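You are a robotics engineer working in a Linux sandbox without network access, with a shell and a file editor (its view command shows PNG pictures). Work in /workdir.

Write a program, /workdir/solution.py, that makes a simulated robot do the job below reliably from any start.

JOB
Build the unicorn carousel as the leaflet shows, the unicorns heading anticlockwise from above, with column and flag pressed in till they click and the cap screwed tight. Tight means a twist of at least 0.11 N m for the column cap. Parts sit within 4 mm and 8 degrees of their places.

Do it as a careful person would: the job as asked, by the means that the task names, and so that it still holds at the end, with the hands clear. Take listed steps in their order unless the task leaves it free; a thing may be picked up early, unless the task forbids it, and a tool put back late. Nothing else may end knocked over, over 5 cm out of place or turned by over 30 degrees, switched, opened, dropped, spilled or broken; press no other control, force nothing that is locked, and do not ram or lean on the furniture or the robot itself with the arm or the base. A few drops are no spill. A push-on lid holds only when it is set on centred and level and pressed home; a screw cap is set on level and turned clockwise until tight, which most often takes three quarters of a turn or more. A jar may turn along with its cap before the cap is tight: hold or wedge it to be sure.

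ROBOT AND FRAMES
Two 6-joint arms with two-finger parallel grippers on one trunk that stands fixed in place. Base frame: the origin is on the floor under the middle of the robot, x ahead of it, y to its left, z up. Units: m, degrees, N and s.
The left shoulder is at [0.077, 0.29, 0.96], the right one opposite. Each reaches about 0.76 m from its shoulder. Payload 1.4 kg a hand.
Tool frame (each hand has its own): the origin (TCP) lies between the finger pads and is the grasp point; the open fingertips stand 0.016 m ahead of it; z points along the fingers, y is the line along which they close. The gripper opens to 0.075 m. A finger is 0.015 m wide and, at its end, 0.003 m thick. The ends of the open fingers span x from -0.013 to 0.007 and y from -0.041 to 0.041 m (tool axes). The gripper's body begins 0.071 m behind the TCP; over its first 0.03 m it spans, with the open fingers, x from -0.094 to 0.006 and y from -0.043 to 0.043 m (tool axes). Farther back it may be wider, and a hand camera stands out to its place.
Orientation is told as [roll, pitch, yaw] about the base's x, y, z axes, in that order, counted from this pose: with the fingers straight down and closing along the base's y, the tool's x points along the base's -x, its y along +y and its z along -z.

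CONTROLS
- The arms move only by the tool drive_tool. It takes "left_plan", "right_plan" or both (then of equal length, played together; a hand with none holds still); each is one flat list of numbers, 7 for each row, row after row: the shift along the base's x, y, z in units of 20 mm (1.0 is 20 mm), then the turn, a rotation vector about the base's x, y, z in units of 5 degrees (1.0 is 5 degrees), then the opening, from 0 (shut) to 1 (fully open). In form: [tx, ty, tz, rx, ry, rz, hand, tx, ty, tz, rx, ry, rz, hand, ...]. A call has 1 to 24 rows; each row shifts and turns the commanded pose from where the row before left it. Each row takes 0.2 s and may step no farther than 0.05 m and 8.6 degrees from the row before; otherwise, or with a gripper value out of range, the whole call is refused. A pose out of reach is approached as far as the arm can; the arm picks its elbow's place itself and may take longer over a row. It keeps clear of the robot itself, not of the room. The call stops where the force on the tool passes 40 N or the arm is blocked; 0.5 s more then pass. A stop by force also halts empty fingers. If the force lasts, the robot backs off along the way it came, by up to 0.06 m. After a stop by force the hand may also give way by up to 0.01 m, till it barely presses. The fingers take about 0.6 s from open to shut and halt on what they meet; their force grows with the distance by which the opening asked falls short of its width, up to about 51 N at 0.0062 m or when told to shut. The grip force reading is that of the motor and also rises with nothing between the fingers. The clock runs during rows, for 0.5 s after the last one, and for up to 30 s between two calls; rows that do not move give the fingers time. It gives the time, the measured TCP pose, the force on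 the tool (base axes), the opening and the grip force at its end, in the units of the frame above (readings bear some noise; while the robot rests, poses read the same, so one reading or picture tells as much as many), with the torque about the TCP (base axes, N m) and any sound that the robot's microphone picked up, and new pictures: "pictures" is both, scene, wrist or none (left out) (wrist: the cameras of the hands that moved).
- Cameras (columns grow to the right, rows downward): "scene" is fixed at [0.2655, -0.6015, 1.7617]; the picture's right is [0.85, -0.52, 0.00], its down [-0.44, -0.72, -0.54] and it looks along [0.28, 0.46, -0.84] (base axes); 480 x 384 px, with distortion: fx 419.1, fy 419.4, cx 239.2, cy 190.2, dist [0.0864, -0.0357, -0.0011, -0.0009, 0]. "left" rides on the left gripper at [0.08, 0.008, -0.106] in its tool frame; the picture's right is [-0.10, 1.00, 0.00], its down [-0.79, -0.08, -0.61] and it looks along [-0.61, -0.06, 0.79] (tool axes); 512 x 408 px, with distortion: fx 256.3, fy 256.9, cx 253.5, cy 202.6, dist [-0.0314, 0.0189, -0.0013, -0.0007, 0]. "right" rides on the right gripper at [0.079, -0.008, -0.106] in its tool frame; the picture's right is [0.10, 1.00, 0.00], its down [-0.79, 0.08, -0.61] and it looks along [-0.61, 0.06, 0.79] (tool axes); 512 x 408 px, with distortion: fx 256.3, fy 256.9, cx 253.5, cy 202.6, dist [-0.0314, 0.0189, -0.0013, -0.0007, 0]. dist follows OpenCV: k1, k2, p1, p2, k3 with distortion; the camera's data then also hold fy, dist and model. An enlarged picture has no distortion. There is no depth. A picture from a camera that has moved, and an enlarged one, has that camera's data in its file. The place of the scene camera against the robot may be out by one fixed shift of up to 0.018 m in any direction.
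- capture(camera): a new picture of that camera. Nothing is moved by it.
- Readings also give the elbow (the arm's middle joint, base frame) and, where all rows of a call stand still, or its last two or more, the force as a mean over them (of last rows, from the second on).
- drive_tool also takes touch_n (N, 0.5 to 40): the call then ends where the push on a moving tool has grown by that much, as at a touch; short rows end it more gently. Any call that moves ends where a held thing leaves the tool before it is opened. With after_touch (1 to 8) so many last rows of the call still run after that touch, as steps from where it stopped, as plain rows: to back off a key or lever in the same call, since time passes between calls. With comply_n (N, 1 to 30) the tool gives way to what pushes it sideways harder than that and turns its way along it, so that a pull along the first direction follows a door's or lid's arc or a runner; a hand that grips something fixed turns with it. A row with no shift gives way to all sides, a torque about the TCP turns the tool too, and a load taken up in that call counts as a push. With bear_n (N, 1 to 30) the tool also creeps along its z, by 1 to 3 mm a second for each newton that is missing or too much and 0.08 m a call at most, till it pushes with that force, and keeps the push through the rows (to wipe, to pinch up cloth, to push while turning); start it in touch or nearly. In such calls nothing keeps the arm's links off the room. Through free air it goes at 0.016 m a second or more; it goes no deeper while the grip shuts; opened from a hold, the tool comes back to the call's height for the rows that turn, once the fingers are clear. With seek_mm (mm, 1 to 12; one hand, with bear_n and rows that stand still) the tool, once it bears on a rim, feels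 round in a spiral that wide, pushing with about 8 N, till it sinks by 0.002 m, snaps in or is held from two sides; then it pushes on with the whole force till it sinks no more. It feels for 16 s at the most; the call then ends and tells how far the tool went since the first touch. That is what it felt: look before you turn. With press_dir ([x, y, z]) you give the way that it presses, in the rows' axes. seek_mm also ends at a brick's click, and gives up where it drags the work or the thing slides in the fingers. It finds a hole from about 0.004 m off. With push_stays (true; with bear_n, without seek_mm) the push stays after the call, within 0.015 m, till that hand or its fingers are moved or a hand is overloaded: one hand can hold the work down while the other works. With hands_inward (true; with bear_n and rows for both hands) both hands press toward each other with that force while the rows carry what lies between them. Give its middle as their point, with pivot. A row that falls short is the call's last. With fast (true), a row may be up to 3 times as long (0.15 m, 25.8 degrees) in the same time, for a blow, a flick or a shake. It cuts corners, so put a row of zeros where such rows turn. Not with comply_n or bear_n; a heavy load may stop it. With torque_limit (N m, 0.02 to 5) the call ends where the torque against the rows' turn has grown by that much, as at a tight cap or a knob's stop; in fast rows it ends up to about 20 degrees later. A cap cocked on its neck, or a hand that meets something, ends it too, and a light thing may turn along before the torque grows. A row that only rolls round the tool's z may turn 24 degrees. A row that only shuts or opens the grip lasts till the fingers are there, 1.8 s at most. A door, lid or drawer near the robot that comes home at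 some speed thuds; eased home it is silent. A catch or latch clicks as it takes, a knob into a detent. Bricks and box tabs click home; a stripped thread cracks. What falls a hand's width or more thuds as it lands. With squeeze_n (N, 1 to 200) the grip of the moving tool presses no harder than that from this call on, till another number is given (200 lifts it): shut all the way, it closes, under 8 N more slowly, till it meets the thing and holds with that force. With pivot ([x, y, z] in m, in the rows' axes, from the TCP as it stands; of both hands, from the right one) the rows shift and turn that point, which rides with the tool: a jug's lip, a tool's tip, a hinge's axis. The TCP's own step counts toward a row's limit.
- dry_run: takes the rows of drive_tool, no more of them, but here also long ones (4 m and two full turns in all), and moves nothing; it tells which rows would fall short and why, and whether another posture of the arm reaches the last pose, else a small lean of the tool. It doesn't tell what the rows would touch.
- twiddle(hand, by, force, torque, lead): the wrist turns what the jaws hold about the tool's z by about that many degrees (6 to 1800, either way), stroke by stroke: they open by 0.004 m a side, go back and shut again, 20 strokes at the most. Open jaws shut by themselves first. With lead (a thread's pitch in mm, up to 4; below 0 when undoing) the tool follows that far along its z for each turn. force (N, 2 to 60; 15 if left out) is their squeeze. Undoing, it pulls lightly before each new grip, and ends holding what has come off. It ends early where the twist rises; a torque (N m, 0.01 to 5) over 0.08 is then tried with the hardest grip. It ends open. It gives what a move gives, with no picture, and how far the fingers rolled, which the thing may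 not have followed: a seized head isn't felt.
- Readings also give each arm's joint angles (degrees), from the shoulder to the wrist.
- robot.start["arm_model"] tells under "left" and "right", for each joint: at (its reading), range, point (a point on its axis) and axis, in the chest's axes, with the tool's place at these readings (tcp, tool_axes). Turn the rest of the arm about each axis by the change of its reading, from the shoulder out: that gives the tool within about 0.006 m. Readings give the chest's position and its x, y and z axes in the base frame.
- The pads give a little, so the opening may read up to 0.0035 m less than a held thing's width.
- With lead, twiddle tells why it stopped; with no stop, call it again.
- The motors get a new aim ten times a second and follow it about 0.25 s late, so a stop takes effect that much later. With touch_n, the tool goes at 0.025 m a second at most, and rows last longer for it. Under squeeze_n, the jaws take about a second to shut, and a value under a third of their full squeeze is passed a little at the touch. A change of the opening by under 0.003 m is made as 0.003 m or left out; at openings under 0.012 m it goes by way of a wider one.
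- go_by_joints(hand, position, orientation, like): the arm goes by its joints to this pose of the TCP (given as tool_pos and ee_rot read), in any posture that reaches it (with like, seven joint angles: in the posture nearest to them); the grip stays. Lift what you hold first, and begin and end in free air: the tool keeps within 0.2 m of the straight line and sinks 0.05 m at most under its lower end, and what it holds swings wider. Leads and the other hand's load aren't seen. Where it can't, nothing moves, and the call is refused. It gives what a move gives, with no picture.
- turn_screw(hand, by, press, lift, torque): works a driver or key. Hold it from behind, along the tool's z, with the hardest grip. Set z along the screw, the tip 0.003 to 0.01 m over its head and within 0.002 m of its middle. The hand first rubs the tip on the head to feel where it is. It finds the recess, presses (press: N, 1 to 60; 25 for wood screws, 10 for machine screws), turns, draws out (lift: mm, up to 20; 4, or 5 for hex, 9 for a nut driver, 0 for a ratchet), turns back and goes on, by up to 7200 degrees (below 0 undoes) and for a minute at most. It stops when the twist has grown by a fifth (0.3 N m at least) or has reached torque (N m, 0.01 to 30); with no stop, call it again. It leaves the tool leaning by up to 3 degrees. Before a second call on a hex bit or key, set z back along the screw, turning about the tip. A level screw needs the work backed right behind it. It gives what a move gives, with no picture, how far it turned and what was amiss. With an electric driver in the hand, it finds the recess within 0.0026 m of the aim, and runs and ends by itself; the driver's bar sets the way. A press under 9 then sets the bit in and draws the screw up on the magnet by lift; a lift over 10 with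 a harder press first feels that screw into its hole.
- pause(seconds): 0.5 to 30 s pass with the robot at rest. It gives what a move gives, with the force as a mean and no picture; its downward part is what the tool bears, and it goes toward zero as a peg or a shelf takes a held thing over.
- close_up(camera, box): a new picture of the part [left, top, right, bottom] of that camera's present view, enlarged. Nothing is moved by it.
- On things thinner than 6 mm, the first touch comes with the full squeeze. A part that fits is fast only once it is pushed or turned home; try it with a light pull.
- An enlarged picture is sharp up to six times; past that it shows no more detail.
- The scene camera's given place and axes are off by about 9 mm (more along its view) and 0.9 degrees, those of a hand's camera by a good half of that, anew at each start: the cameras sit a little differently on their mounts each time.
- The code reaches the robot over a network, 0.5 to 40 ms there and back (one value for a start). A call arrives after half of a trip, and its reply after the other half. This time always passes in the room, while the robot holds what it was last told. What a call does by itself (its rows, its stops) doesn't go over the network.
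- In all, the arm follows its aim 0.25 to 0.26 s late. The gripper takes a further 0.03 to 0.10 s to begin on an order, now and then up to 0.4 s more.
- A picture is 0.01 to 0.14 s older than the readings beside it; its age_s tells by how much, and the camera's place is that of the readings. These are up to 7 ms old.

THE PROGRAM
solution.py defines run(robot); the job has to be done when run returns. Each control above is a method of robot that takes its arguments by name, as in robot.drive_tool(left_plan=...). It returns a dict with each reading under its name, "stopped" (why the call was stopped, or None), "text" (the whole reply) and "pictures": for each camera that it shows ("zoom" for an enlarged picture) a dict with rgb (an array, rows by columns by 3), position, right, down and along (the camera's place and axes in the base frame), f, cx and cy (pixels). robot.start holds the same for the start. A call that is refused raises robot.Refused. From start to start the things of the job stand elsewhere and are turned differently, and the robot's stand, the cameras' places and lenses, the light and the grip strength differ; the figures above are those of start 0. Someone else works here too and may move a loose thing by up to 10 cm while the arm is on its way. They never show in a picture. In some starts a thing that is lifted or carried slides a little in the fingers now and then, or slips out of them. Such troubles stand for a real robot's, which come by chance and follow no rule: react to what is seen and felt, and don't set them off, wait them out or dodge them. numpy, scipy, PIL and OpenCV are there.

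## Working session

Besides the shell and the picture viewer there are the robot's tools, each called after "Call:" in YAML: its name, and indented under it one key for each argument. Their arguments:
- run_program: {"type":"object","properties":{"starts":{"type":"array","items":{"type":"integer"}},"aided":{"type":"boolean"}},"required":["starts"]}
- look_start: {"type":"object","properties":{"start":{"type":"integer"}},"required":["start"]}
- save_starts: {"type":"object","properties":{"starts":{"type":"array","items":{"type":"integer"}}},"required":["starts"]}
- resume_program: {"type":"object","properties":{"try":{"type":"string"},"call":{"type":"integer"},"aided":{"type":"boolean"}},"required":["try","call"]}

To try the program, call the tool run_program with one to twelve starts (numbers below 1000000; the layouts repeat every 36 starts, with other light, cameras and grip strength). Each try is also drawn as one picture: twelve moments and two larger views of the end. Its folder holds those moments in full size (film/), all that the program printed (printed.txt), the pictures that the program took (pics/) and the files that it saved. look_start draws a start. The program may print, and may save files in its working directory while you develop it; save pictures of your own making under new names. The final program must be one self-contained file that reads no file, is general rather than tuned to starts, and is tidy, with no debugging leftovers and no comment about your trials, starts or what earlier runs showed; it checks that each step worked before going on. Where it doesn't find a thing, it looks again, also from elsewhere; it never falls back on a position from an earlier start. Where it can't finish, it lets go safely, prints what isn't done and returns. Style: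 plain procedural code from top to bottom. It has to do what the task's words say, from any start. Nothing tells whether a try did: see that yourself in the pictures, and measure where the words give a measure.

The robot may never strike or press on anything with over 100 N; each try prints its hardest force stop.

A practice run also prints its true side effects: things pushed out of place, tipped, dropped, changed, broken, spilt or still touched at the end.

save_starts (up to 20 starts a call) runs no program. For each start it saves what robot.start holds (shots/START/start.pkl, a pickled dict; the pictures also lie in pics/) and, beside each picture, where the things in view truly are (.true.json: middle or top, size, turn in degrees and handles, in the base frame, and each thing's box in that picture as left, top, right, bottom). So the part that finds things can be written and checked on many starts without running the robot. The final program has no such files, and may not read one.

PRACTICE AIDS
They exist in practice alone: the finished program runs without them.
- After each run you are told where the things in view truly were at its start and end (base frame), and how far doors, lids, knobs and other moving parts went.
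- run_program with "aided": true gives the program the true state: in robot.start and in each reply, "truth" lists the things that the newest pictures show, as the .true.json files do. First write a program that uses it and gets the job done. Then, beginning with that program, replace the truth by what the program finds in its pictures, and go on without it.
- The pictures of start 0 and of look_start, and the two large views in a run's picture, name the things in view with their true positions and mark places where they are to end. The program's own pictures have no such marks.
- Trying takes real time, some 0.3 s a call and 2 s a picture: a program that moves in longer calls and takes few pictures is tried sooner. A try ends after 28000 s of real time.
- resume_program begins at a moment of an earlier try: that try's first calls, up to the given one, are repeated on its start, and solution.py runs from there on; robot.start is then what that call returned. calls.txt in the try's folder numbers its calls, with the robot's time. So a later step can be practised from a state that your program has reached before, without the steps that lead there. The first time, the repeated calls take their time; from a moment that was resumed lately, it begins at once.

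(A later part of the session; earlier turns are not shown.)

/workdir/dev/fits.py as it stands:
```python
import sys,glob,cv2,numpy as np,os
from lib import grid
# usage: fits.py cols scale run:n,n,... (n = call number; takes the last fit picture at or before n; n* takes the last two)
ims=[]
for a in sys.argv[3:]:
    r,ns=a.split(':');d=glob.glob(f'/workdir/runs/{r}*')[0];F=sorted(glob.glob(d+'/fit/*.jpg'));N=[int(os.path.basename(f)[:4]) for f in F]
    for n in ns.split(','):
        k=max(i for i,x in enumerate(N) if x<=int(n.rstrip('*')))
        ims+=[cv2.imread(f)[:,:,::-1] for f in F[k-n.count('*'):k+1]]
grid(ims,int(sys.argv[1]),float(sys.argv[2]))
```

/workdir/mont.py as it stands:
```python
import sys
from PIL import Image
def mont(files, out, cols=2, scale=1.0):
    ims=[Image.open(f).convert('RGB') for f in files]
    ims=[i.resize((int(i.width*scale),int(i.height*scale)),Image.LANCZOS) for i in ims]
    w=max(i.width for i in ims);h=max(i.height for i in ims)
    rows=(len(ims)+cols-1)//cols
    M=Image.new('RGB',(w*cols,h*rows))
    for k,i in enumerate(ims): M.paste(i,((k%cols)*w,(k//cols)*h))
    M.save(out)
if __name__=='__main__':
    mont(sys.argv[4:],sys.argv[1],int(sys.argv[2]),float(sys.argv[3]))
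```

```bash
cd /workdir; ./lg 058_start2 'axle\|gap\|settled\|recognise' 170 | tail -150
```

```text
[412|780] look column [0.82 0.48] [107  75] [0.1 0.3 0.3][-0.03  0.08  0.98]
[412|780] engage [ 1.44  0.67 -4.49]
[413|783] lower 1.5 -0.1 [ 1.1  0.6 -0.1][ 0.23 -0.12  0.03] [-0.3  -0.5   4.3  -0.02  0.15 -0.01]
[414|786] EVENT right ['heard: snap']
[414|786] press 17.5 [ 0.06  6.64  4.58  8.82  3.48 -0.11] True [-3.1  -1.7   5.6   0.01  0.09  0.01]
[416|786] look column [0.71 0.74] [85 53] [-0.7 -0.3  0.9][-0.6   1.05  1.13]
[416|786] seat 19 [-0.85  0.    0.25]
[420|790] look column [0.65 0.59] [159 104] [-1.4 -2.4  3.8][-0.04 -0.62  1.81]
[420|790] ON share 0.60 colours 0.44 of 0.35 [-1.4 -2.4  3.8][-0.04 -0.62  1.81]
[420|790] saved w03
[420|790] saved s05
[420|790] choose pole 0.2 0.0
[420|790] PUT pole real 429
[420|790] plan pole right 0.2
[425|807] take pole right share 0.89 colours 0.92 [ 2.2 -1.   1.7][3.86 0.06 0.01]
[430|817]   width 4.9 18.2 [ 0.4  0.  -0.1][-0.57 -0.17 -0.02]
[433|830] watch seen 1.00 1.00 across 1.00 [-29.7 279.4 155.5]
[433|830] right [ 41.03  20.12 117.17  -2.2   14.32  14.44]
[435|830] look pole [0.96 0.95] [49 43] [-2.5 -0.9 -0.7][ 0.69 -1.56  0.  ]
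[435|830] aim 0 [  5.5   1.8 -10.1][-0.31  0.78  0.01]
[441|838] look pole [0.96 0.95] [48 43] [0.4 0.2 0.1][ 0.07 -0.15  0.  ]
[441|838] aim 1 [0.  0.  0.4][ 0.16 -0.06  0.  ]
[442|841] plunge -1.8 [ 0.    0.44  0.05 -0.01 -0.04  0.  ] [-1.7  -1.    3.    0.    0.02 -0.01]
[444|841] look pole [1.   0.93] [46 42] [0.2 0.1 0. ][ 0.05 -0.13 -0.  ]
[444|841] engage [-0.34  0.62 -0.54]
[445|843] plunge -4.8 [ 0.    0.56  0.01 -0.02  0.2   0.  ] [-2.8  -2.4   0.6   0.09 -0.06 -0.02]
[447|843] look pole [1. 1.] [38 31] [ 0. -0.  0.][-0.2  -0.02  0.  ]
[447|843] engage [-0.19  0.36 -5.03]
[448|846] lower 1 -0.6 [-0.2  0.9 -0.6][0.01 0.3  0.3 ] [-0.5   0.5   3.4  -0.15  0.07 -0.04]
[450|846] look pole [1.   0.93] [32 28] [-0.2  0.   0. ][ 0.08  0.21 -0.  ]
[450|846] seat 1 [-0.04  0.27  0.37]
[454|850] look pole [0.94 0.99] [109  75] [0.7 0.6 1.4][0.02 0.57 3.35]
[454|850] ON share 0.91 colours 0.96 of 0.96 [0.7 0.6 1.4][0.02 0.57 3.35]
[454|850] saved w04
[454|850] choose pole 0.2 0.0
[454|850] PUT pole real 463
[454|850] plan pole right 0.2
[458|864] take pole right share 0.90 colours 0.92 [ 1.9 -1.2  1.7][ 4.01 -0.8   0.01]
[461|870]   width 4.9 17.9 [-0.3 -0.4 -1.3][-0.09 -0.18  0.05]
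[465|883] watch seen 1.00 1.00 across 0.99 [-106.5  245.   144.9]
[465|883] right [ 21.14  22.28 119.61  -9.56 -20.57 -16.85]
[467|883] look pole [0.9 1. ] [41 30] [-1.3 -1.  -0.3][ 1.64 -1.07 -0.  ]
[467|883]   poles 0.91[-0. -0.]
[467|883] aim 0 [  1.6  -0.1 -12.7][-1.39  0.86  0.02]
[471|888] look pole [0.93 0.97] [41 34] [-0.   0.   0.3][ 0.11 -0.08  0.  ]
[471|888]   poles 0.92[ 0.  -0.1]
[471|888] aim 1 [-0.2  0.4 -0.9][0.12 0.62 0.  ]
[472|890] plunge -0.7 [ 0.    0.54  0.03 -0.07 -0.28 -0.14] [-2.9  -0.5   3.   -0.06  0.07 -0.03]
[474|890] look pole [0.97 1.  ] [35 27] [-0.  -0.1 -0. ][-0.04 -0.16  0.  ]
[474|890]   poles 0.91[-0.   0.1]
[474|890] engage [ 0.24  0.78 -0.32]
[475|893] plunge -3.3 [ 0.    0.42 -0.02 -0.05 -0.08 -0.07] [-3.4  -0.6   2.    0.05  0.03 -0.06]
[477|893] look pole [0.97 1.  ] [33 25] [ 0.1  0.1 -0. ][ 0.03  0.06 -0.  ]
[477|893]   poles 0.90[ 0.  -0.3]
[477|893] engage [ 0.14  0.46 -3.17]
[478|896] lower 1 0.2 [-0.3  1.4  0.2][-0.11  0.    0.31] [-0.5   0.4   4.5  -0.1   0.11 -0.04]
[480|896] look pole [0.93 1.  ] [27 19] [-0.1 -0.2  0. ][-0.12 -0.03  0.  ]
[480|896]   poles 0.92[-0.   0.1]
[480|896] seat 1 [ 0.57 -0.14  0.54]
[484|900] look pole [0.87 1.  ] [110  34] [ 0.2 -0.2  1.6][ 0.38  1.11 -0.9 ]
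[484|900]   poles 0.92[0.1 0. ]
[484|900] ON share 0.84 colours 0.94 of 0.78 [ 0.2 -0.2  1.6][ 0.38  1.11 -0.9 ]
[484|900] saved w05
[484|900] choose pole 0.5 0.0
[484|900] PUT pole real 494
[484|900] plan pole right 0.5
[488|912] take pole right share 0.88 colours 0.92 [3.8 0.9 1.7][ 0.09  2.3  -0.01]
[492|920]   width 5.2 17.8 [ 0.3 -1.  -0.2][-0.28  0.44 -0.59]
[497|940] watch seen 1.00 1.00 across 1.00 [142.4 271.3 170.7]
[497|940] right [48.6  47.15 80.37 19.17 52.85 49.94]
[499|940] look pole [0.95 0.89] [37 35] [-3.3  0.8 -1.3][-1.19 -3.08  0.03]
[499|940]   poles 0.92[ 0.4 -2.2] 0.87[0.8 0.8]
[499|940] aim 0 [ 3.  -0.7 -6.4][ 1.35  1.84 -0.01]
[505|949] look pole [0.97 0.89] [37 38] [ 0.3 -0.1 -0. ][-0.23 -0.53 -0.  ]
[505|949]   poles 0.91[ 0.2 -2.1] 0.88[0.8 1. ]
[505|949] aim 1 [-1.7  2.  -2.3][0.02 0.39 0.  ]
[508|951] look pole [0.89 1.  ] [37 34] [ 0.1  0.2 -0.1][ 0.05 -0.29 -0.  ]
[508|951]   poles 0.90[ 0.1 -2. ] 0.88[0.9 1.1]
[508|951] aim 2 [-0.4 -0.8 -0.5][-0.44  0.04  0.  ]
[509|954] plunge -1.8 [ 0.    0.44  0.06 -0.23 -0.42 -0.29] [-2.9  -3.5   2.4  -0.01  0.03 -0.03]
[511|954] look pole [0.87 0.91] [30 32] [ 0.4 -0.  -0. ][ 0.13 -0.01 -0.  ]
[511|954]   poles 0.92[ 0.4 -2.6] 0.86[-0.9 -0.1]
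[511|954] engage [-0.57  0.62 -0.57]
[512|956] plunge -7.0 [ 0.    0.74 -0.01 -0.14 -0.   -0.08] [-2.7  -3.1   1.7  -0.02  0.   -0.07]
[514|956] look pole [0.85 0.93] [27 27] [-0.1 -0.   0. ][ 0.1  -0.19 -0.  ]
[514|956]   poles 0.91[-0.1  0. ] 0.88[3.5 1.8]
[514|956] engage [ 0.19 -0.17 -7.9 ]
[515|958] lower 1 -0.7 [ 1.  -0.  -0.7][ 0.4   0.07 -0.08] [ 0.    1.    3.6  -0.03  0.1   0.02]
[517|958] look pole [0.78 0.92] [23 24] [-0.1 -0.4 -0. ][-0.22  0.09  0.  ]
[517|958]   poles 0.91[-0.  -0.2] 0.88[2.2 2. ]
[517|958] seat 1 [ 0.53 -0.12  0.37]
[521|962] look pole [0.94 0.95] [100  64] [0.6 1.1 1.6][-0.86 -1.91  1.14]
[521|962]   poles 0.80[-3.3  1.6] 0.89[3.  2.6]
[521|962] ON share 0.89 colours 0.96 of 0.94 [0.6 1.1 1.6][-0.86 -1.91  1.14]
[521|962] saved w06
[521|962] choose pole 0.5 0.0
[521|962] PUT pole real 534
[521|962] plan pole right 0.6
[528|985] take pole right share 0.83 colours 0.92 [ 5.3 -1.2  1.9][ 1.22  2.05 -0.12]
[532|994]   width 5.2 18.2 [-0.2  0.  -0.1][0.07 0.27 0.1 ]
[535|1005] watch seen 1.00 1.00 across 0.92 [-175.7  201.   171.3]
[535|1005] right [ 14.32  47.35  81.03  17.76 -55.51 -50.26]
[537|1005] look pole [0.83 0.53] [42 60] [-0.8 -5.3 -2.6][-1.08  0.27 -0.01]
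[537|1005]   poles 0.92[ 0.7 -0.8] 0.88[3.6 2.7] 0.89[1.1 2.2]
[537|1005] aim 0 [ 2.8  2.8 -8. ][ 0.86 -0.07 -0.  ]
[541|1010] look pole [0.88 0.49] [41 61] [-0.1 -0.6  0.1][ 0.13 -0.02  0.  ]
[541|1010]   poles 0.90[ 1.1 -1.3] 0.75[2.3 1.7] 0.87[1.7 2.3]
[541|1010] aim 1 [-0.9 -0.1 -0.3][-0.11  0.33  0.  ]
[544|1014] look pole [0.88 0.43] [40 61] [ 0.  0. -0.][-0.04  0.03  0.  ]
[544|1014]   poles 0.92[ 0.5 -0.6] 0.74[2.5 1.8] 0.89[1.  0.9]
[544|1014] aim 2 [-0.7  0.2 -0.6][-0.11  0.07  0.  ]
[545|1016] plunge -2.0 [ 0.    0.51  0.1  -0.2   0.    0.49] [-4.5  -0.8   2.4  -0.04 -0.01 -0.04]
[547|1016] look pole [0.94 0.44] [32 55] [-0.  -0.5 -0. ][ 0.07 -0.1  -0.  ]
[547|1016]   poles 0.92[ 0.8 -1.1] 0.86[2.4 1.8] 0.89[0.6 0.2]
[547|1016] engage [-0.95  0.34 -0.82]
[548|1020] plunge -4.4 [ 0.    0.44  0.02 -0.28 -0.01  0.  ] [-5.5  -1.3   2.6  -0.01  0.01 -0.02]
[550|1020] look pole [0.87 0.44] [30 55] [ 0.1 -0.2 -0. ][-0.19  0.01  0.  ]
[550|1020]   poles 0.90[ 0.8 -1.1] 0.88[2.5 2.2] 0.89[ 0. -0.]
[550|1020] engage [-1.74  0.04 -4.45]
[551|1023] lower 1 1.9 [ 0.9 -1.1  1.9][ 0.14  0.05 -0.14] [ 0.1  -0.3   3.6  -0.05  0.09 -0.02]
[553|1023] look pole [0.86 0.43] [28 54] [-0.2 -0.8  0. ][-0.48  0.06  0.  ]
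[553|1023]   poles 0.91[-3.1  0.9] 0.91[3.5 3.5] 0.91[-0.2 -1.2]
[553|1023] seat 1 [-1.92 -0.52  4.97]
[554|1026] lower 1.5 3.6 [0.5 0.9 3.6][0.55 0.05 0.04] [-7.8   0.2   3.3   0.   -0.07 -0.02]
[556|1026] look pole [0.89 0.48] [28 50] [0.  0.6 0.1][ 0.27 -0.02 -0.02]
[556|1026]   poles 0.92[-3.5  1.3] 0.88[1.2 2.1] 0.92[-1. -2.]
[556|1026] seat 1.5 [-1.3   0.33  4.27]
[557|1028] lower 2 3.1 [-0.3 -0.8  3.1][0.14 0.23 0.03] [-7.2  -1.6   4.2  -0.03  0.06 -0.04]
[559|1028] look pole [0.93 0.46] [28 50] [-0.   0.2  0. ][ 0.21  0.02 -0.02]
[559|1028]   poles 0.89[-2.5 -0.2] 0.90[1.6 2.4] 0.90[-1.1 -2.1]
[559|1028] seat 2 [-1.05  0.48  3.67]
[559|1028] MISHAP the pole does not go home
[565|1047] EVENT left ['heard: thud, thud, thud, thud']
[566|1047] carousel moved [120. 112.   0.]
[566|1047] MISHAP the carousel is not as it was
[578|1082] carousel moved [ 108. -120.    0.]
[578|1082] MISHAP the carousel is not as it was
[583|1097] carousel moved [   0. -120.    0.]
[583|1097] MISHAP the carousel is not as it was
[587|1106] carousel moved [ -4. -36.   0.]
[587|1106] MISHAP the carousel is not as it was
[592|1119] carousel moved [ 24. 116.   0.]
[592|1119] MISHAP the carousel is not as it was
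[596|1130] carousel moved [ 20. 120.   0.]
[596|1130] MISHAP the carousel is not as it was
[604|1152] carousel moved [ -24. -120.    0.]
[604|1152] MISHAP the carousel is not as it was
[609|1167] carousel moved [ -36. -120.    0.]
[609|1167] MISHAP the carousel is not as it was
[610|1174] saved end
```

```bash
cd /workdir; sed -n 555,575p runs/058_start2/calls.txt | cut -c1-220; ./py fits.py 3 0.9 058_start2:536,537,552,553,558,559
```

```text
555 1025.5 s close_up
556 1025.5 s close_up
557 1028.2 s drive_tool
558 1028.2 s close_up
559 1028.3 s close_up
560 1031.7 s drive_tool
561 1037.2 s drive_tool
562 1038.9 s drive_tool
563 1041.9 s drive_tool
564 1041.9 s close_up
565 1047.1 s drive_tool
566 1047.1 s close_up
567 1051.3 s drive_tool
568 1055.2 s drive_tool
569 1059.3 s drive_tool
570 1061.8 s drive_tool
571 1063.1 s drive_tool
572 1065.5 s drive_tool
573 1070.1 s drive_tool
574 1074.9 s drive_tool
575 1074.9 s close_up
```

View /tmp/a.png

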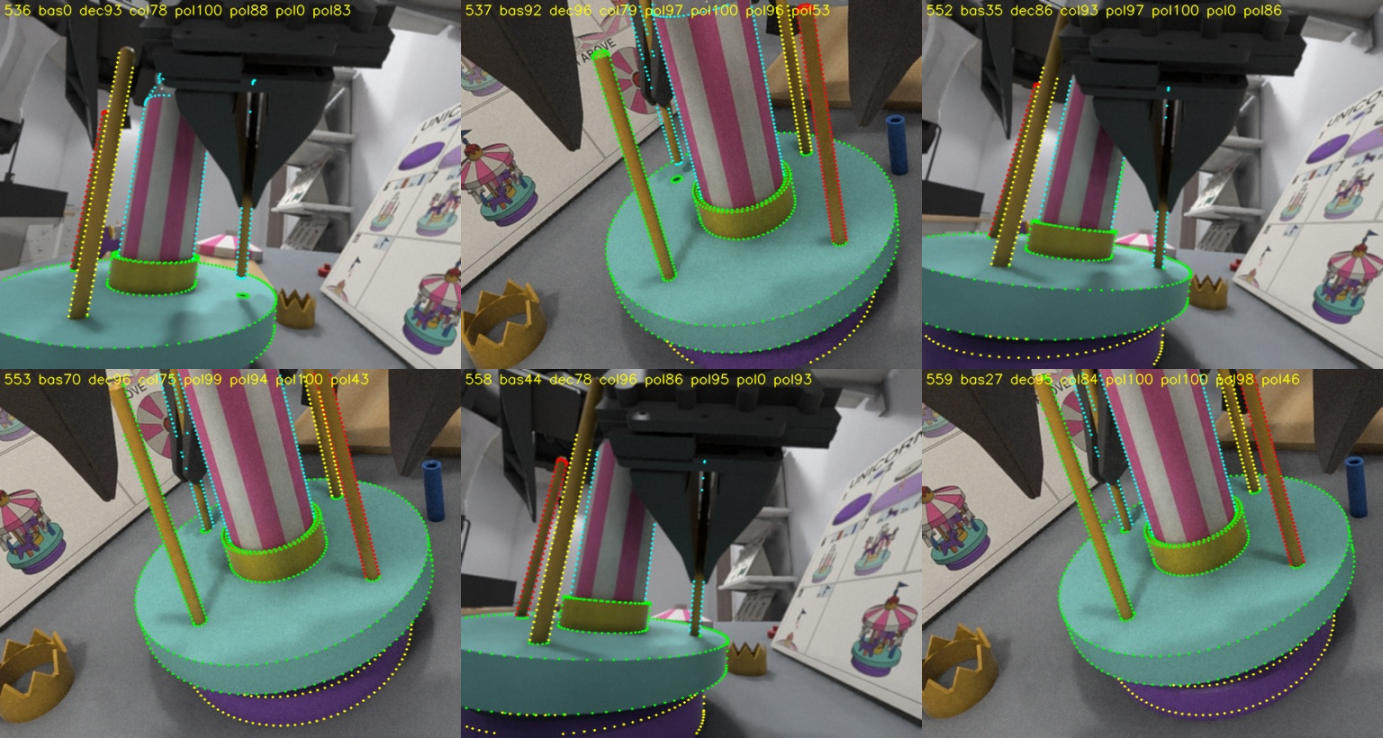

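```bash
cd /workdir; ls runs/058_start2/pics | tail -30 | tr '\n' ' '; ./lg 058_start2 | sed -n '/^\[545/,/^\[566/p' | cut -c1-170; python3 mont.py /tmp/a.png 2 1.2 runs/058_start2/film/10_1032s.png runs/058_start2/film/11_1174s.png runs/058_start2/fit/0564.jpg runs/058_start2/fit/0566.jpg
```

```text
620_zoom.json 620_zoom.png 629_zoom.json 629_zoom.png 632_zoom.json 632_zoom.png 636_zoom.json 636_zoom.png 638_zoom.json 638_zoom.png 640_zoom.json 640_zoom.png 642_zoom.json 642_zoom.png 645_zoom.json 645_zoom.png 647_zoom.json 647_zoom.png 649_zoom.json 649_zoom.png 651_zoom.json 651_zoom.png 656_zoom.json 656_zoom.png 660_zoom.json 660_zoom.png 663_zoom.json 663_zoom.png 665_zoom.json 665_zoom.png [545|1016] plunge -2.0 [ 0.    0.51  0.1  -0.2   0.    0.49] [-4.5  -0.8   2.4  -0.04 -0.01 -0.04]
[547|1016]   axle 0.84 0.91 [284 452] base [-0.2 -0.2 -2.2][ 0.03  0.09 -0.  ] cam [ 1.3  0.2 -1.7][0.18 0.21 0.19]
[547|1016] look pole [0.94 0.44] [32 55] [-0.  -0.5 -0. ][ 0.07 -0.1  -0.  ]
[547|1016]   poles 0.92[ 0.8 -1.1] 0.86[2.4 1.8] 0.89[0.6 0.2]
[547|1016] engage [-0.95  0.34 -0.82]
[548|1020] plunge -4.4 [ 0.    0.44  0.02 -0.28 -0.01  0.  ] [-5.5  -1.3   2.6  -0.01  0.01 -0.02]
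[550|1020]   axle 0.80 0.91 [302 455] base [-0.1  0.4 -1.9][-0.21 -0.04  0.  ] cam [ 1.4  0.2 -1.4][0.29 0.2  0.18]
[550|1020] look pole [0.87 0.44] [30 55] [ 0.1 -0.2 -0. ][-0.19  0.01  0.  ]
[550|1020]   poles 0.90[ 0.8 -1.1] 0.88[2.5 2.2] 0.89[ 0. -0.]
[550|1020] engage [-1.74  0.04 -4.45]
[551|1023] lower 1 1.9 [ 0.9 -1.1  1.9][ 0.14  0.05 -0.14] [ 0.1  -0.3   3.6  -0.05  0.09 -0.02]
[553|1023]   axle 0.76 0.86 [309 460] base [ 0.1  0.4 -2.4][-0.04  0.33  0.  ] cam [ 1.6  0.5 -3.4][0.07 0.14 0.27]
[553|1023] look pole [0.86 0.43] [28 54] [-0.2 -0.8  0. ][-0.48  0.06  0.  ]
[553|1023]   poles 0.91[-3.1  0.9] 0.91[3.5 3.5] 0.91[-0.2 -1.2]
[553|1023] seat 1 [-1.92 -0.52  4.97]
[554|1026] lower 1.5 3.6 [0.5 0.9 3.6][0.55 0.05 0.04] [-7.8   0.2   3.3   0.   -0.07 -0.02]
[556|1026]   axle 0.70 0.82 [315 461] base [ 0.1 -0.7 -1.6][0.4  1.02 0.  ] cam [ 1.3  0.8 -3.9][ 0.07 -0.06  0.17]
[556|1026] look pole [0.89 0.48] [28 50] [0.  0.6 0.1][ 0.27 -0.02 -0.02]
[556|1026]   poles 0.92[-3.5  1.3] 0.88[1.2 2.1] 0.92[-1. -2.]
[556|1026] seat 1.5 [-1.3   0.33  4.27]
[557|1028] lower 2 3.1 [-0.3 -0.8  3.1][0.14 0.23 0.03] [-7.2  -1.6   4.2  -0.03  0.06 -0.04]
[559|1028]   axle 0.36 0.68 [324 461] base [0.3 0.6 1.3][0.04 0.88 0.  ] cam [-0.5  2.9 -2.3][-0.03 -0.38  0.23]
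[559|1028]   axle 0.31 0.40 [329 444] base [ 4.  -3.1 -0.8][ 0.38  0.37 -0.  ] cam [ 0.3  1.2 -0.9][-0.03 -0.02  0.13]
[559|1028]   axle 0.67 0.82 [309 452] base [ 0.  -0.8 -1.8][ 0.41  1.16 -0.  ] cam [ 0.9  1.  -4.1][ 0.07 -0.05  0.19]
[559|1028] look pole [0.93 0.46] [28 50] [-0.   0.2  0. ][ 0.21  0.02 -0.02]
[559|1028]   poles 0.89[-2.5 -0.2] 0.90[1.6 2.4] 0.90[-1.1 -2.1]
[559|1028] seat 2 [-1.05  0.48  3.67]
[559|1028] MISHAP the pole does not go home
[565|1047] EVENT left ['heard: thud, thud, thud, thud']
[566|1047]   axle 0.26 0.32 [387 389] base [-0.7 -1.8  0.2][ 0.21 -0.29  0.  ] cam [-0.2  1.6  1.5][0.28 0.09 0.29]
```

View /tmp/a.png

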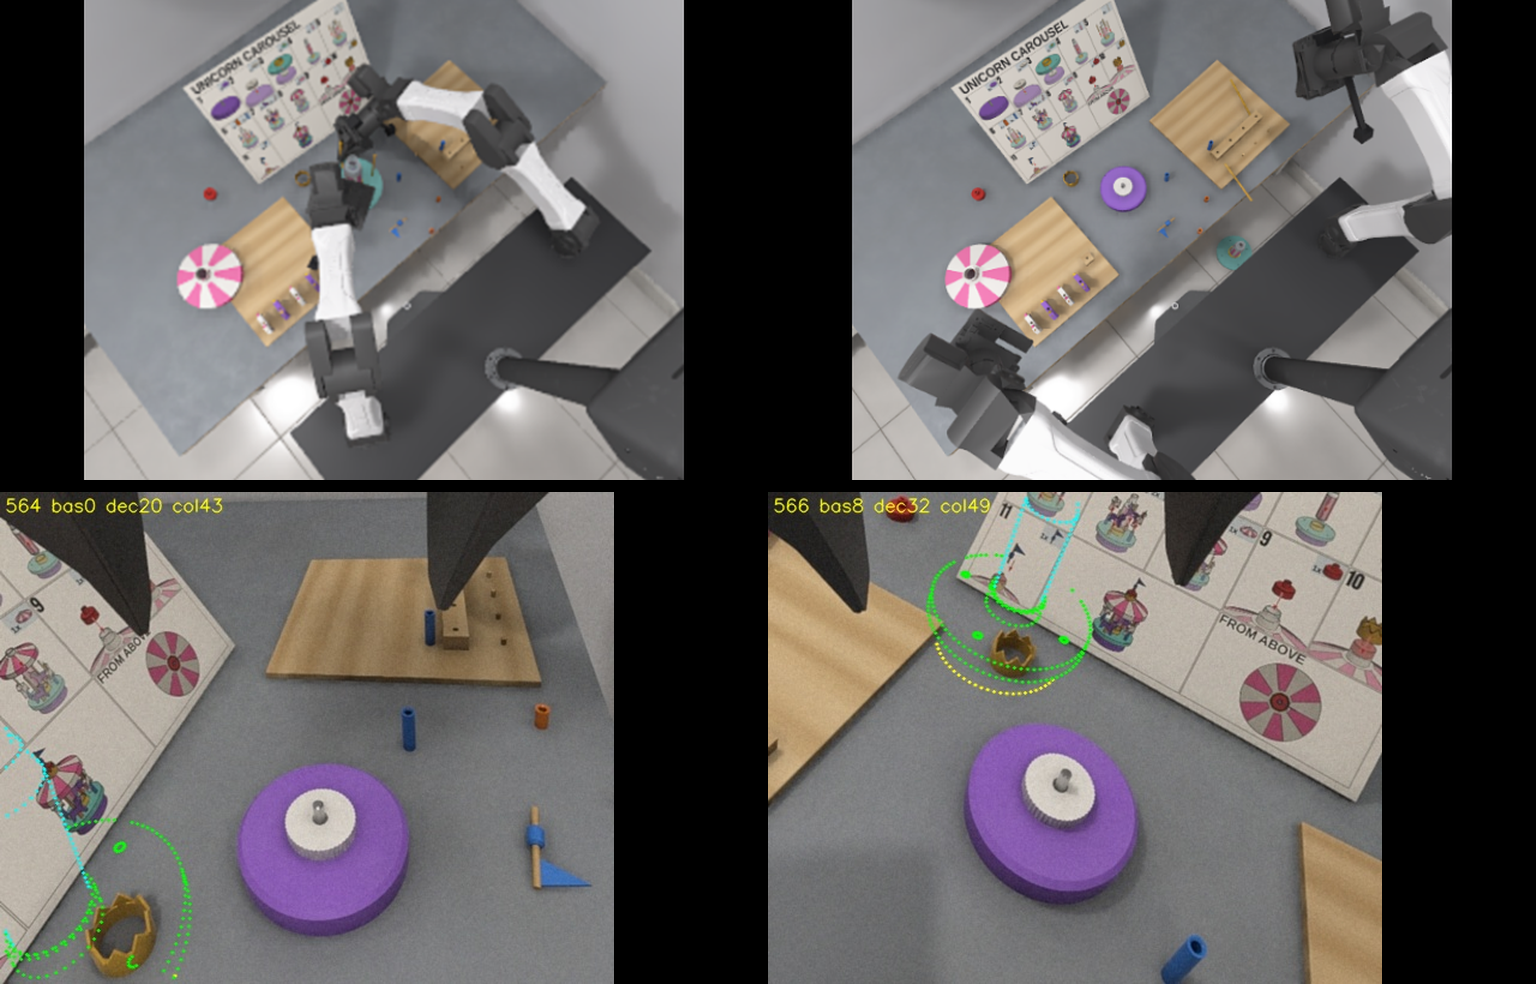

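```bash
cd /workdir; ./lg 058_start3 | sed -n '/saved s10/,$p' | cut -c1-230 | head -70
```

```text
[1150|2139] saved s10
[1150|2139] screwing left 3.2 25 60.0
[1164|2175]   axle 0.72 0.72 [342] base [-0.6  0.4  0.2][-0.08 -0.02 -0.  ] cam [0. 0. 0.][0. 0. 0.]
[1164|2175] cap at 155.2 [ -0.    1.5 204.3]
[1215|2237] twists [104 111  82  98 119  94 118 112  79  98  87  47  63 104 105  75 115 109 110 107 116  94  90 103] 43.6
[1218|2246]   axle 0.73 0.73 [351] base [-0.6  0.4  0. ][-0.15 -0.04  0.  ] cam [0. 0. 0.][0. 0. 0.]
[1218|2246] cap at 155.4 [ -0.2   3.2 204.4]
[1245|2284] twists [ -3 -33  -2  -4 -23  -5  30   4  46 -29 -14  35  12   9 -10  30 -11  36  -1  -5  20  40  13  13] 31.6
[1249|2293]   axle 0.72 0.72 [338] base [-0.8  0.5  0.1][-0.16 -0.05 -0.  ] cam [0. 0. 0.][0. 0. 0.]
[1249|2293] cap at 154.4 [ -0.3   3.2 203.4]
[1280|2335] twists [ 12  10  41 -14  19  -4 -16 -25 -21  46  -1  49  32  10 -11  14 -16 -18 -31   6 -16  10 -10   7] 31.2
[1284|2345]   axle 0.74 0.74 [333] base [-0.4  0.5 -0.2][-0.1 -0.   0. ] cam [0. 0. 0.][0. 0. 0.]
[1284|2345] cap at 153.3 [  0.4   1.8 202.4]
[1316|2389] twists [-32  11 -20  29 -44   2 -22   4  11  16  38  33   4   9  11  10  -3  19  19 -20  17  -8  11  -3] 31.4
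[1320|2398]   axle 0.71 0.71 [343] base [ 0.   0.8 -0.4][-0.11  0.03 -0.  ] cam [0. 0. 0.][0. 0. 0.]
[1320|2398] cap at 152.3 [  0.7   1.6 201.3]
[1342|2428] EVENT left ['heard: pop', 'stopped in row 4 (right hand): the held thing left the tool; the commanded pose is now the measured one']
[1342|2428] MISHAP the left arm was stopped
[1354|2458]   axle 0.85 0.80 [469 555] base [2.2 3.5 1.8][-0.18  0.08  0.  ] cam [-0.  -0.4 -0.2][-0.05 -0.09 -0.07]
[1354|2458] screwing left 3.4 25 60.0
[1367|2494]   axle 0.67 0.67 [353] base [0.2 0.4 1.2][0.05 0.15 0.  ] cam [0. 0. 0.][0. 0. 0.]
[1367|2494]   axle 0.64 0.64 [357] base [0.1 0.7 1.2][0.07 0.13 0.  ] cam [0. 0. 0.][0. 0. 0.]
[1367|2494]   axle 0.68 0.68 [352] base [0.6 0.8 1.3][0.08 0.13 0.  ] cam [0. 0. 0.][0. 0. 0.]
[1367|2494] cap at 151.5 [  2.9  -1.9 200.7]
[1417|2554] twists [100  82 118  83  91 118  96  90  78  98  90  65  74 110 100 112  75  66 111  98 118  62 114  66] 43.6
[1420|2562]   axle 0.71 0.71 [344] base [-0.4 -0.3  1.2][ 0.1   0.06 -0.  ] cam [0. 0. 0.][0. 0. 0.]
[1420|2562] cap at 151.5 [  1.7  -2.  200.6]
[1455|2608] twists [ 15  15  14  19  -1 -22  41  -7   3  -7 -45  18  -7 -20   4   9   5   8 -16 -24 -57  21 -54  25] 31.6
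[1459|2617]   axle 0.66 0.66 [335] base [-0.2  0.1  1.1][ 0.06  0.06 -0.  ] cam [0. 0. 0.][0. 0. 0.]
[1459|2617]   axle 0.67 0.67 [335] base [-0.5  0.1  1.1][ 0.06  0.08 -0.  ] cam [0. 0. 0.][0. 0. 0.]
[1459|2617] cap at 151.1 [  1.6  -1.4 200.2]
[1489|2657] twists [-39  22 -46  -6   7 -12 -12  20 -12  22  27 -12 -37 -27  -9 -39  23   6 -50   1 -32   2  -7  13] 31.6
[1493|2667]   axle 0.65 0.65 [342] base [-0.2 -0.1  1.1][0.07 0.05 0.  ] cam [0. 0. 0.][0. 0. 0.]
[1493|2667]   axle 0.65 0.65 [341] base [-0.6 -0.3  1. ][0.06 0.07 0.  ] cam [0. 0. 0.][0. 0. 0.]
[1493|2667]   axle 0.68 0.68 [345] base [-0.9 -0.3  0.9][0.06 0.05 0.  ] cam [0. 0. 0.][0. 0. 0.]
[1493|2667] cap at 150.8 [  1.3  -1.4 199.9]
[1523|2706] twists [ -4   2 -42  -1  -5 -36 -11 -12  26 -17   9  16  40 -24 -38 -10  12   6  -7   9  38  36  -5   7] 31.2
[1527|2716]   axle 0.70 0.70 [341] base [0.3 0.2 0.9][0.03 0.09 0.  ] cam [0. 0. 0.][0. 0. 0.]
[1527|2716] cap at 150.5 [  1.9  -0.9 199.6]
[1565|2764] twists [-16  14 -15   0   2  22 -14 -18  11   2  28  25   5 -36 -49 -10 -15  21  48   5  38 -16  -2  -7] 31.2
[1569|2773]   axle 0.69 0.69 [341] base [0.4 0.3 0.9][0.01 0.11 0.  ] cam [0. 0. 0.][0. 0. 0.]
[1569|2773]   axle 0.63 0.63 [337] base [-2.   0.8  1.4][-0.1   0.06  0.  ] cam [0. 0. 0.][0. 0. 0.]
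[1569|2773]   axle 0.69 0.69 [342] base [1.2 0.7 0.9][0.04 0.07 0.  ] cam [0. 0. 0.][0. 0. 0.]
[1569|2773] cap at 150.2 [  1.4  -1.  199.4]
[1595|2809] twists [ -7  15  11  40 -23 -22  29   7  26 -30  25  37 -26  13  -3 -34   6  -7 -50  13 -19  25  36 -24] 31.6
[1599|2819]   axle 0.74 0.74 [341] base [ 0.3 -0.   0.9][ 0.06  0.11 -0.  ] cam [0. 0. 0.][0. 0. 0.]
[1599|2819] cap at 149.9 [  2.2  -1.5 199. ]
[1626|2857] twists [ 25 -33  19 -30  34 -15   4  -2  11 -15  30 -13  16  -2   4 -20  17   9  -7   4  -5  27   0  10] 31.6
[1630|2866]   axle 0.69 0.69 [340] base [-0.2 -0.1  1.3][ 0.05  0.09 -0.  ] cam [0. 0. 0.][0. 0. 0.]
[1630|2866]   axle 0.70 0.70 [340] base [-0.5 -0.1  1.3][ 0.04  0.11 -0.  ] cam [0. 0. 0.][0. 0. 0.]
[1630|2866] cap at 149.6 [  2.3  -1.1 198.7]
[1656|2902] twists [-38   1  23   1 -15  10 -21  47   9 -13 -20   0 -12  33   2  -4 -43   9  36  13 -26  18   7  -1] 31.2
[1660|2912]   axle 0.62 0.62 [336] base [-0.6 -0.1  1.4][ 0.07 -0.12 -0.  ] cam [0. 0. 0.][0. 0. 0.]
[1660|2912]   axle 0.72 0.72 [339] base [ 1.3 -0.   1.4][0.04 0.12 0.  ] cam [0. 0. 0.][0. 0. 0.]
[1660|2912] cap at 149.7 [  2.9  -1.  198.9]
[1691|2954] twists [ -7   6 -10 -28  -2  25  45 -18  38 -25 -19  -9  -4  16 -31 -26 -12   7   4 -23   8 -41  17   9] 31.2
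[1694|2962] EVENT left ['stopped in row 6 (right hand): the held thing left the tool; the commanded pose is now the measured one']
[1694|2962] MISHAP the left arm was stopped
[1704|2987]   axle 0.83 0.83 [443 475] base [2.4 0.8 1.4][0.  0.1 0. ] cam [-0.   0.  -0.5][ 0.11  0.07 -0.05]
[1704|2987] screwing left 3.4 25 60.0
[1713|3012]   axle 0.66 0.66 [335] base [ 0.1 -0.9  1.7][ 0.13  0.04 -0.  ] cam [0. 0. 0.][0. 0. 0.]
[1713|3012]   axle 0.64 0.64 [339] base [-2.8 -1.5  1.7][ 0.11 -0.14 -0.  ] cam [0. 0. 0.][0. 0. 0.]
[1713|3012]   axle 0.65 0.65 [339] base [ 0.5 -1.7  1.7][ 0.06  0.03 -0.  ] cam [0. 0. 0.][0. 0. 0.]
[1713|3012] cap at 149.9 [  0.5  -1.2 199.1]
[1764|3075] twists [ 86 119 106  94  93 103  78  91  94  59  58  71  78  89 102  71  94  81 127 107 106  91  82 107] 43.2
[1767|3083]   axle 0.71 0.71 [344] base [-0.4  0.1  1. ][-0.03  0.02  0.  ] cam [0. 0. 0.][0. 0. 0.]
[1767|3083] cap at 150.0 [  0.8   0.5 199.1]
[1803|3131] twists [ 14 -65 -12  22   6  -7  23   0  14  37  17  46  -5  24 -43  10  11  20 -87   3 -25 -17  -4 -21] 31.6
[1807|3141]   axle 0.69 0.69 [342] base [-0.3 -0.1  1.4][-0.02  0.03  0.  ] cam [0. 0. 0.][0. 0. 0.]
[1807|3141]   axle 0.71 0.71 [339] base [-1.2 -0.2  1.4][-0.02  0.06 -0.  ] cam [0. 0. 0.][0. 0. 0.]
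```

```bash
cd /workdir; ./lg 058_start0 | sed -n '/saved s10/,/saved s11/p' | cut -c1-200 | grep -v 'axle' | head -70
```

```text
[910|1730] saved s10
[910|1730] screwing right 3.6 19 70.0
[922|1760] cap at 155.8 [  0.6   2.4 204.8]
[960|1806] twists [ 91 105  90  60 114  62  97  80  61  49 110  83 109 122 110 117 121 140] 43.1
[963|1812] cap at 155.9 [  1.1   1.5 204.9]
[1013|1873] twists [ 22  43  31  53   8  46  31  32  55  61  -4  25  37 -13  -5  37  27  17] 31.4
[1017|1881] cap at 155.0 [  3.    2.1 204. ]
[1038|1911] twists [ 18  10 -11  35  -4  20  10  -8  10  39   4  11   2   1   9   8  26 -23] 31.4
[1042|1919] cap at 154.5 [  3.    0.8 203.6]
[1072|1959] twists [ 11  12  41  27  32  19   6   8  34  21 -49  22   7 -19  41 -32  39   2] 31.4
[1076|1967] cap at 153.4 [  4.4  -0.  202.4]
[1106|2007] twists [ 25  22   8  17  21  28   8  11  44  37  25  11 -17  -3  13   9  -2 -17] 31.4
[1110|2015] MISHAP the carousel is not as it was
[1121|2044] screwing right 3.6 19 70.0
[1134|2077] cap at 153.6 [  1.1   3.  202.6]
[1172|2124] twists [108 109 119  97  93 107 118  75  72  56  84 106  99  99 120 134 138 145] 43.4
[1175|2131] cap at 153.2 [  1.2   3.5 202.3]
[1204|2169] twists [ 24  43  14  34  30  -3  17  42  42  38  12 -20  23  24  -6   7 -30 -21] 31.4
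[1208|2177] cap at 152.5 [  3.8   2.  201.6]
[1234|2212] twists [  5  18  36   5  31  10 -36   9 -12  20  36  -3  23   6  28 -17   4  10] 31.4
[1238|2220] MISHAP the carousel is not as it was
[1249|2250] screwing right 3.8 19 60.0
[1262|2283] cap at 151.0 [ -0.5   4.7 200.1]
[1301|2332] twists [109 111  78 103  76  75  84  82  97  67  77 105  87 113  69 134 129 147] 44.5
[1304|2338] cap at 150.5 [  0.3   3.8 199.5]
[1358|2402] twists [ 31  22  32  50  51  55  45  43  24  40  43  20  14  24 108  65  99  94] 31.4
[1362|2410] cap at 149.7 [  3.9   3.9 198.7]
[1381|2434] twists [128 157 204] 31.4
[1386|2442] saved s11
```

```bash
cd /workdir; sed -n '1315,1356p' runs/058_start3/calls.txt | tr '\n' ';' | sed 's/drive_tool/d/g'; ls runs/058_start3/film; cat runs/058_start3/printed.txt | tail -5; python3 mont.py /tmp/a.png 3 0.95 runs/058_start3/fit/1164.jpg runs/058_start3/fit/1249.jpg runs/058_start3/fit/1320.jpg runs/058_start3/fit/1354.jpg runs/058_start3/fit/1367.jpg runs/058_start3/fit/1660.jpg
```

```text
1315 2387.2 s d;1316 2388.7 s d;1317 2390.1 s d;1318 2395.5 s d;1319 2398.4 s d;1320 2398.4 s close_up;1321 2400.5 s d;1322 2401.8 s d;1323 2403.2 s d;1324 2404.5 s d;1325 2405.8 s d;1326 2407.1 s d;1327 2408.5 s d;1328 2409.8 s d;1329 2411.1 s d;1330 2412.4 s d;1331 2413.7 s d;1332 2415.1 s d;1333 2416.4 s d;1334 2417.7 s d;1335 2418.7 s pause;1336 2419.8 s pause;1337 2420.8 s pause;1338 2421.8 s pause;1339 2423.1 s d;1340 2424.4 s d;1341 2425.8 s d;1342 2427.5 s d;1343 2428.8 s d;1344 2431.2 s d;1345 2432.5 s d;1346 2435.9 s d;1347 2441.2 s d;1348 2442.8 s d;1349 2448.2 s d;1350 2451.1 s d;1351 2451.1 s close_up;1352 2456.5 s d;1353 2458.4 s d;1354 2458.4 s close_up;1355 2462.6 s d;1356 2468.6 s d;00_0s.png
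01_79s.png
02_193s.png
03_398s.png
04_757s.png
05_1045s.png
06_1434s.png
07_1958s.png
08_2673s.png
09_3123s.png
10_3645s.png
11_4105s.png
Stopped, because the carousel is not as it was. Not done: screwing the cap tight, the crown, the flag
```

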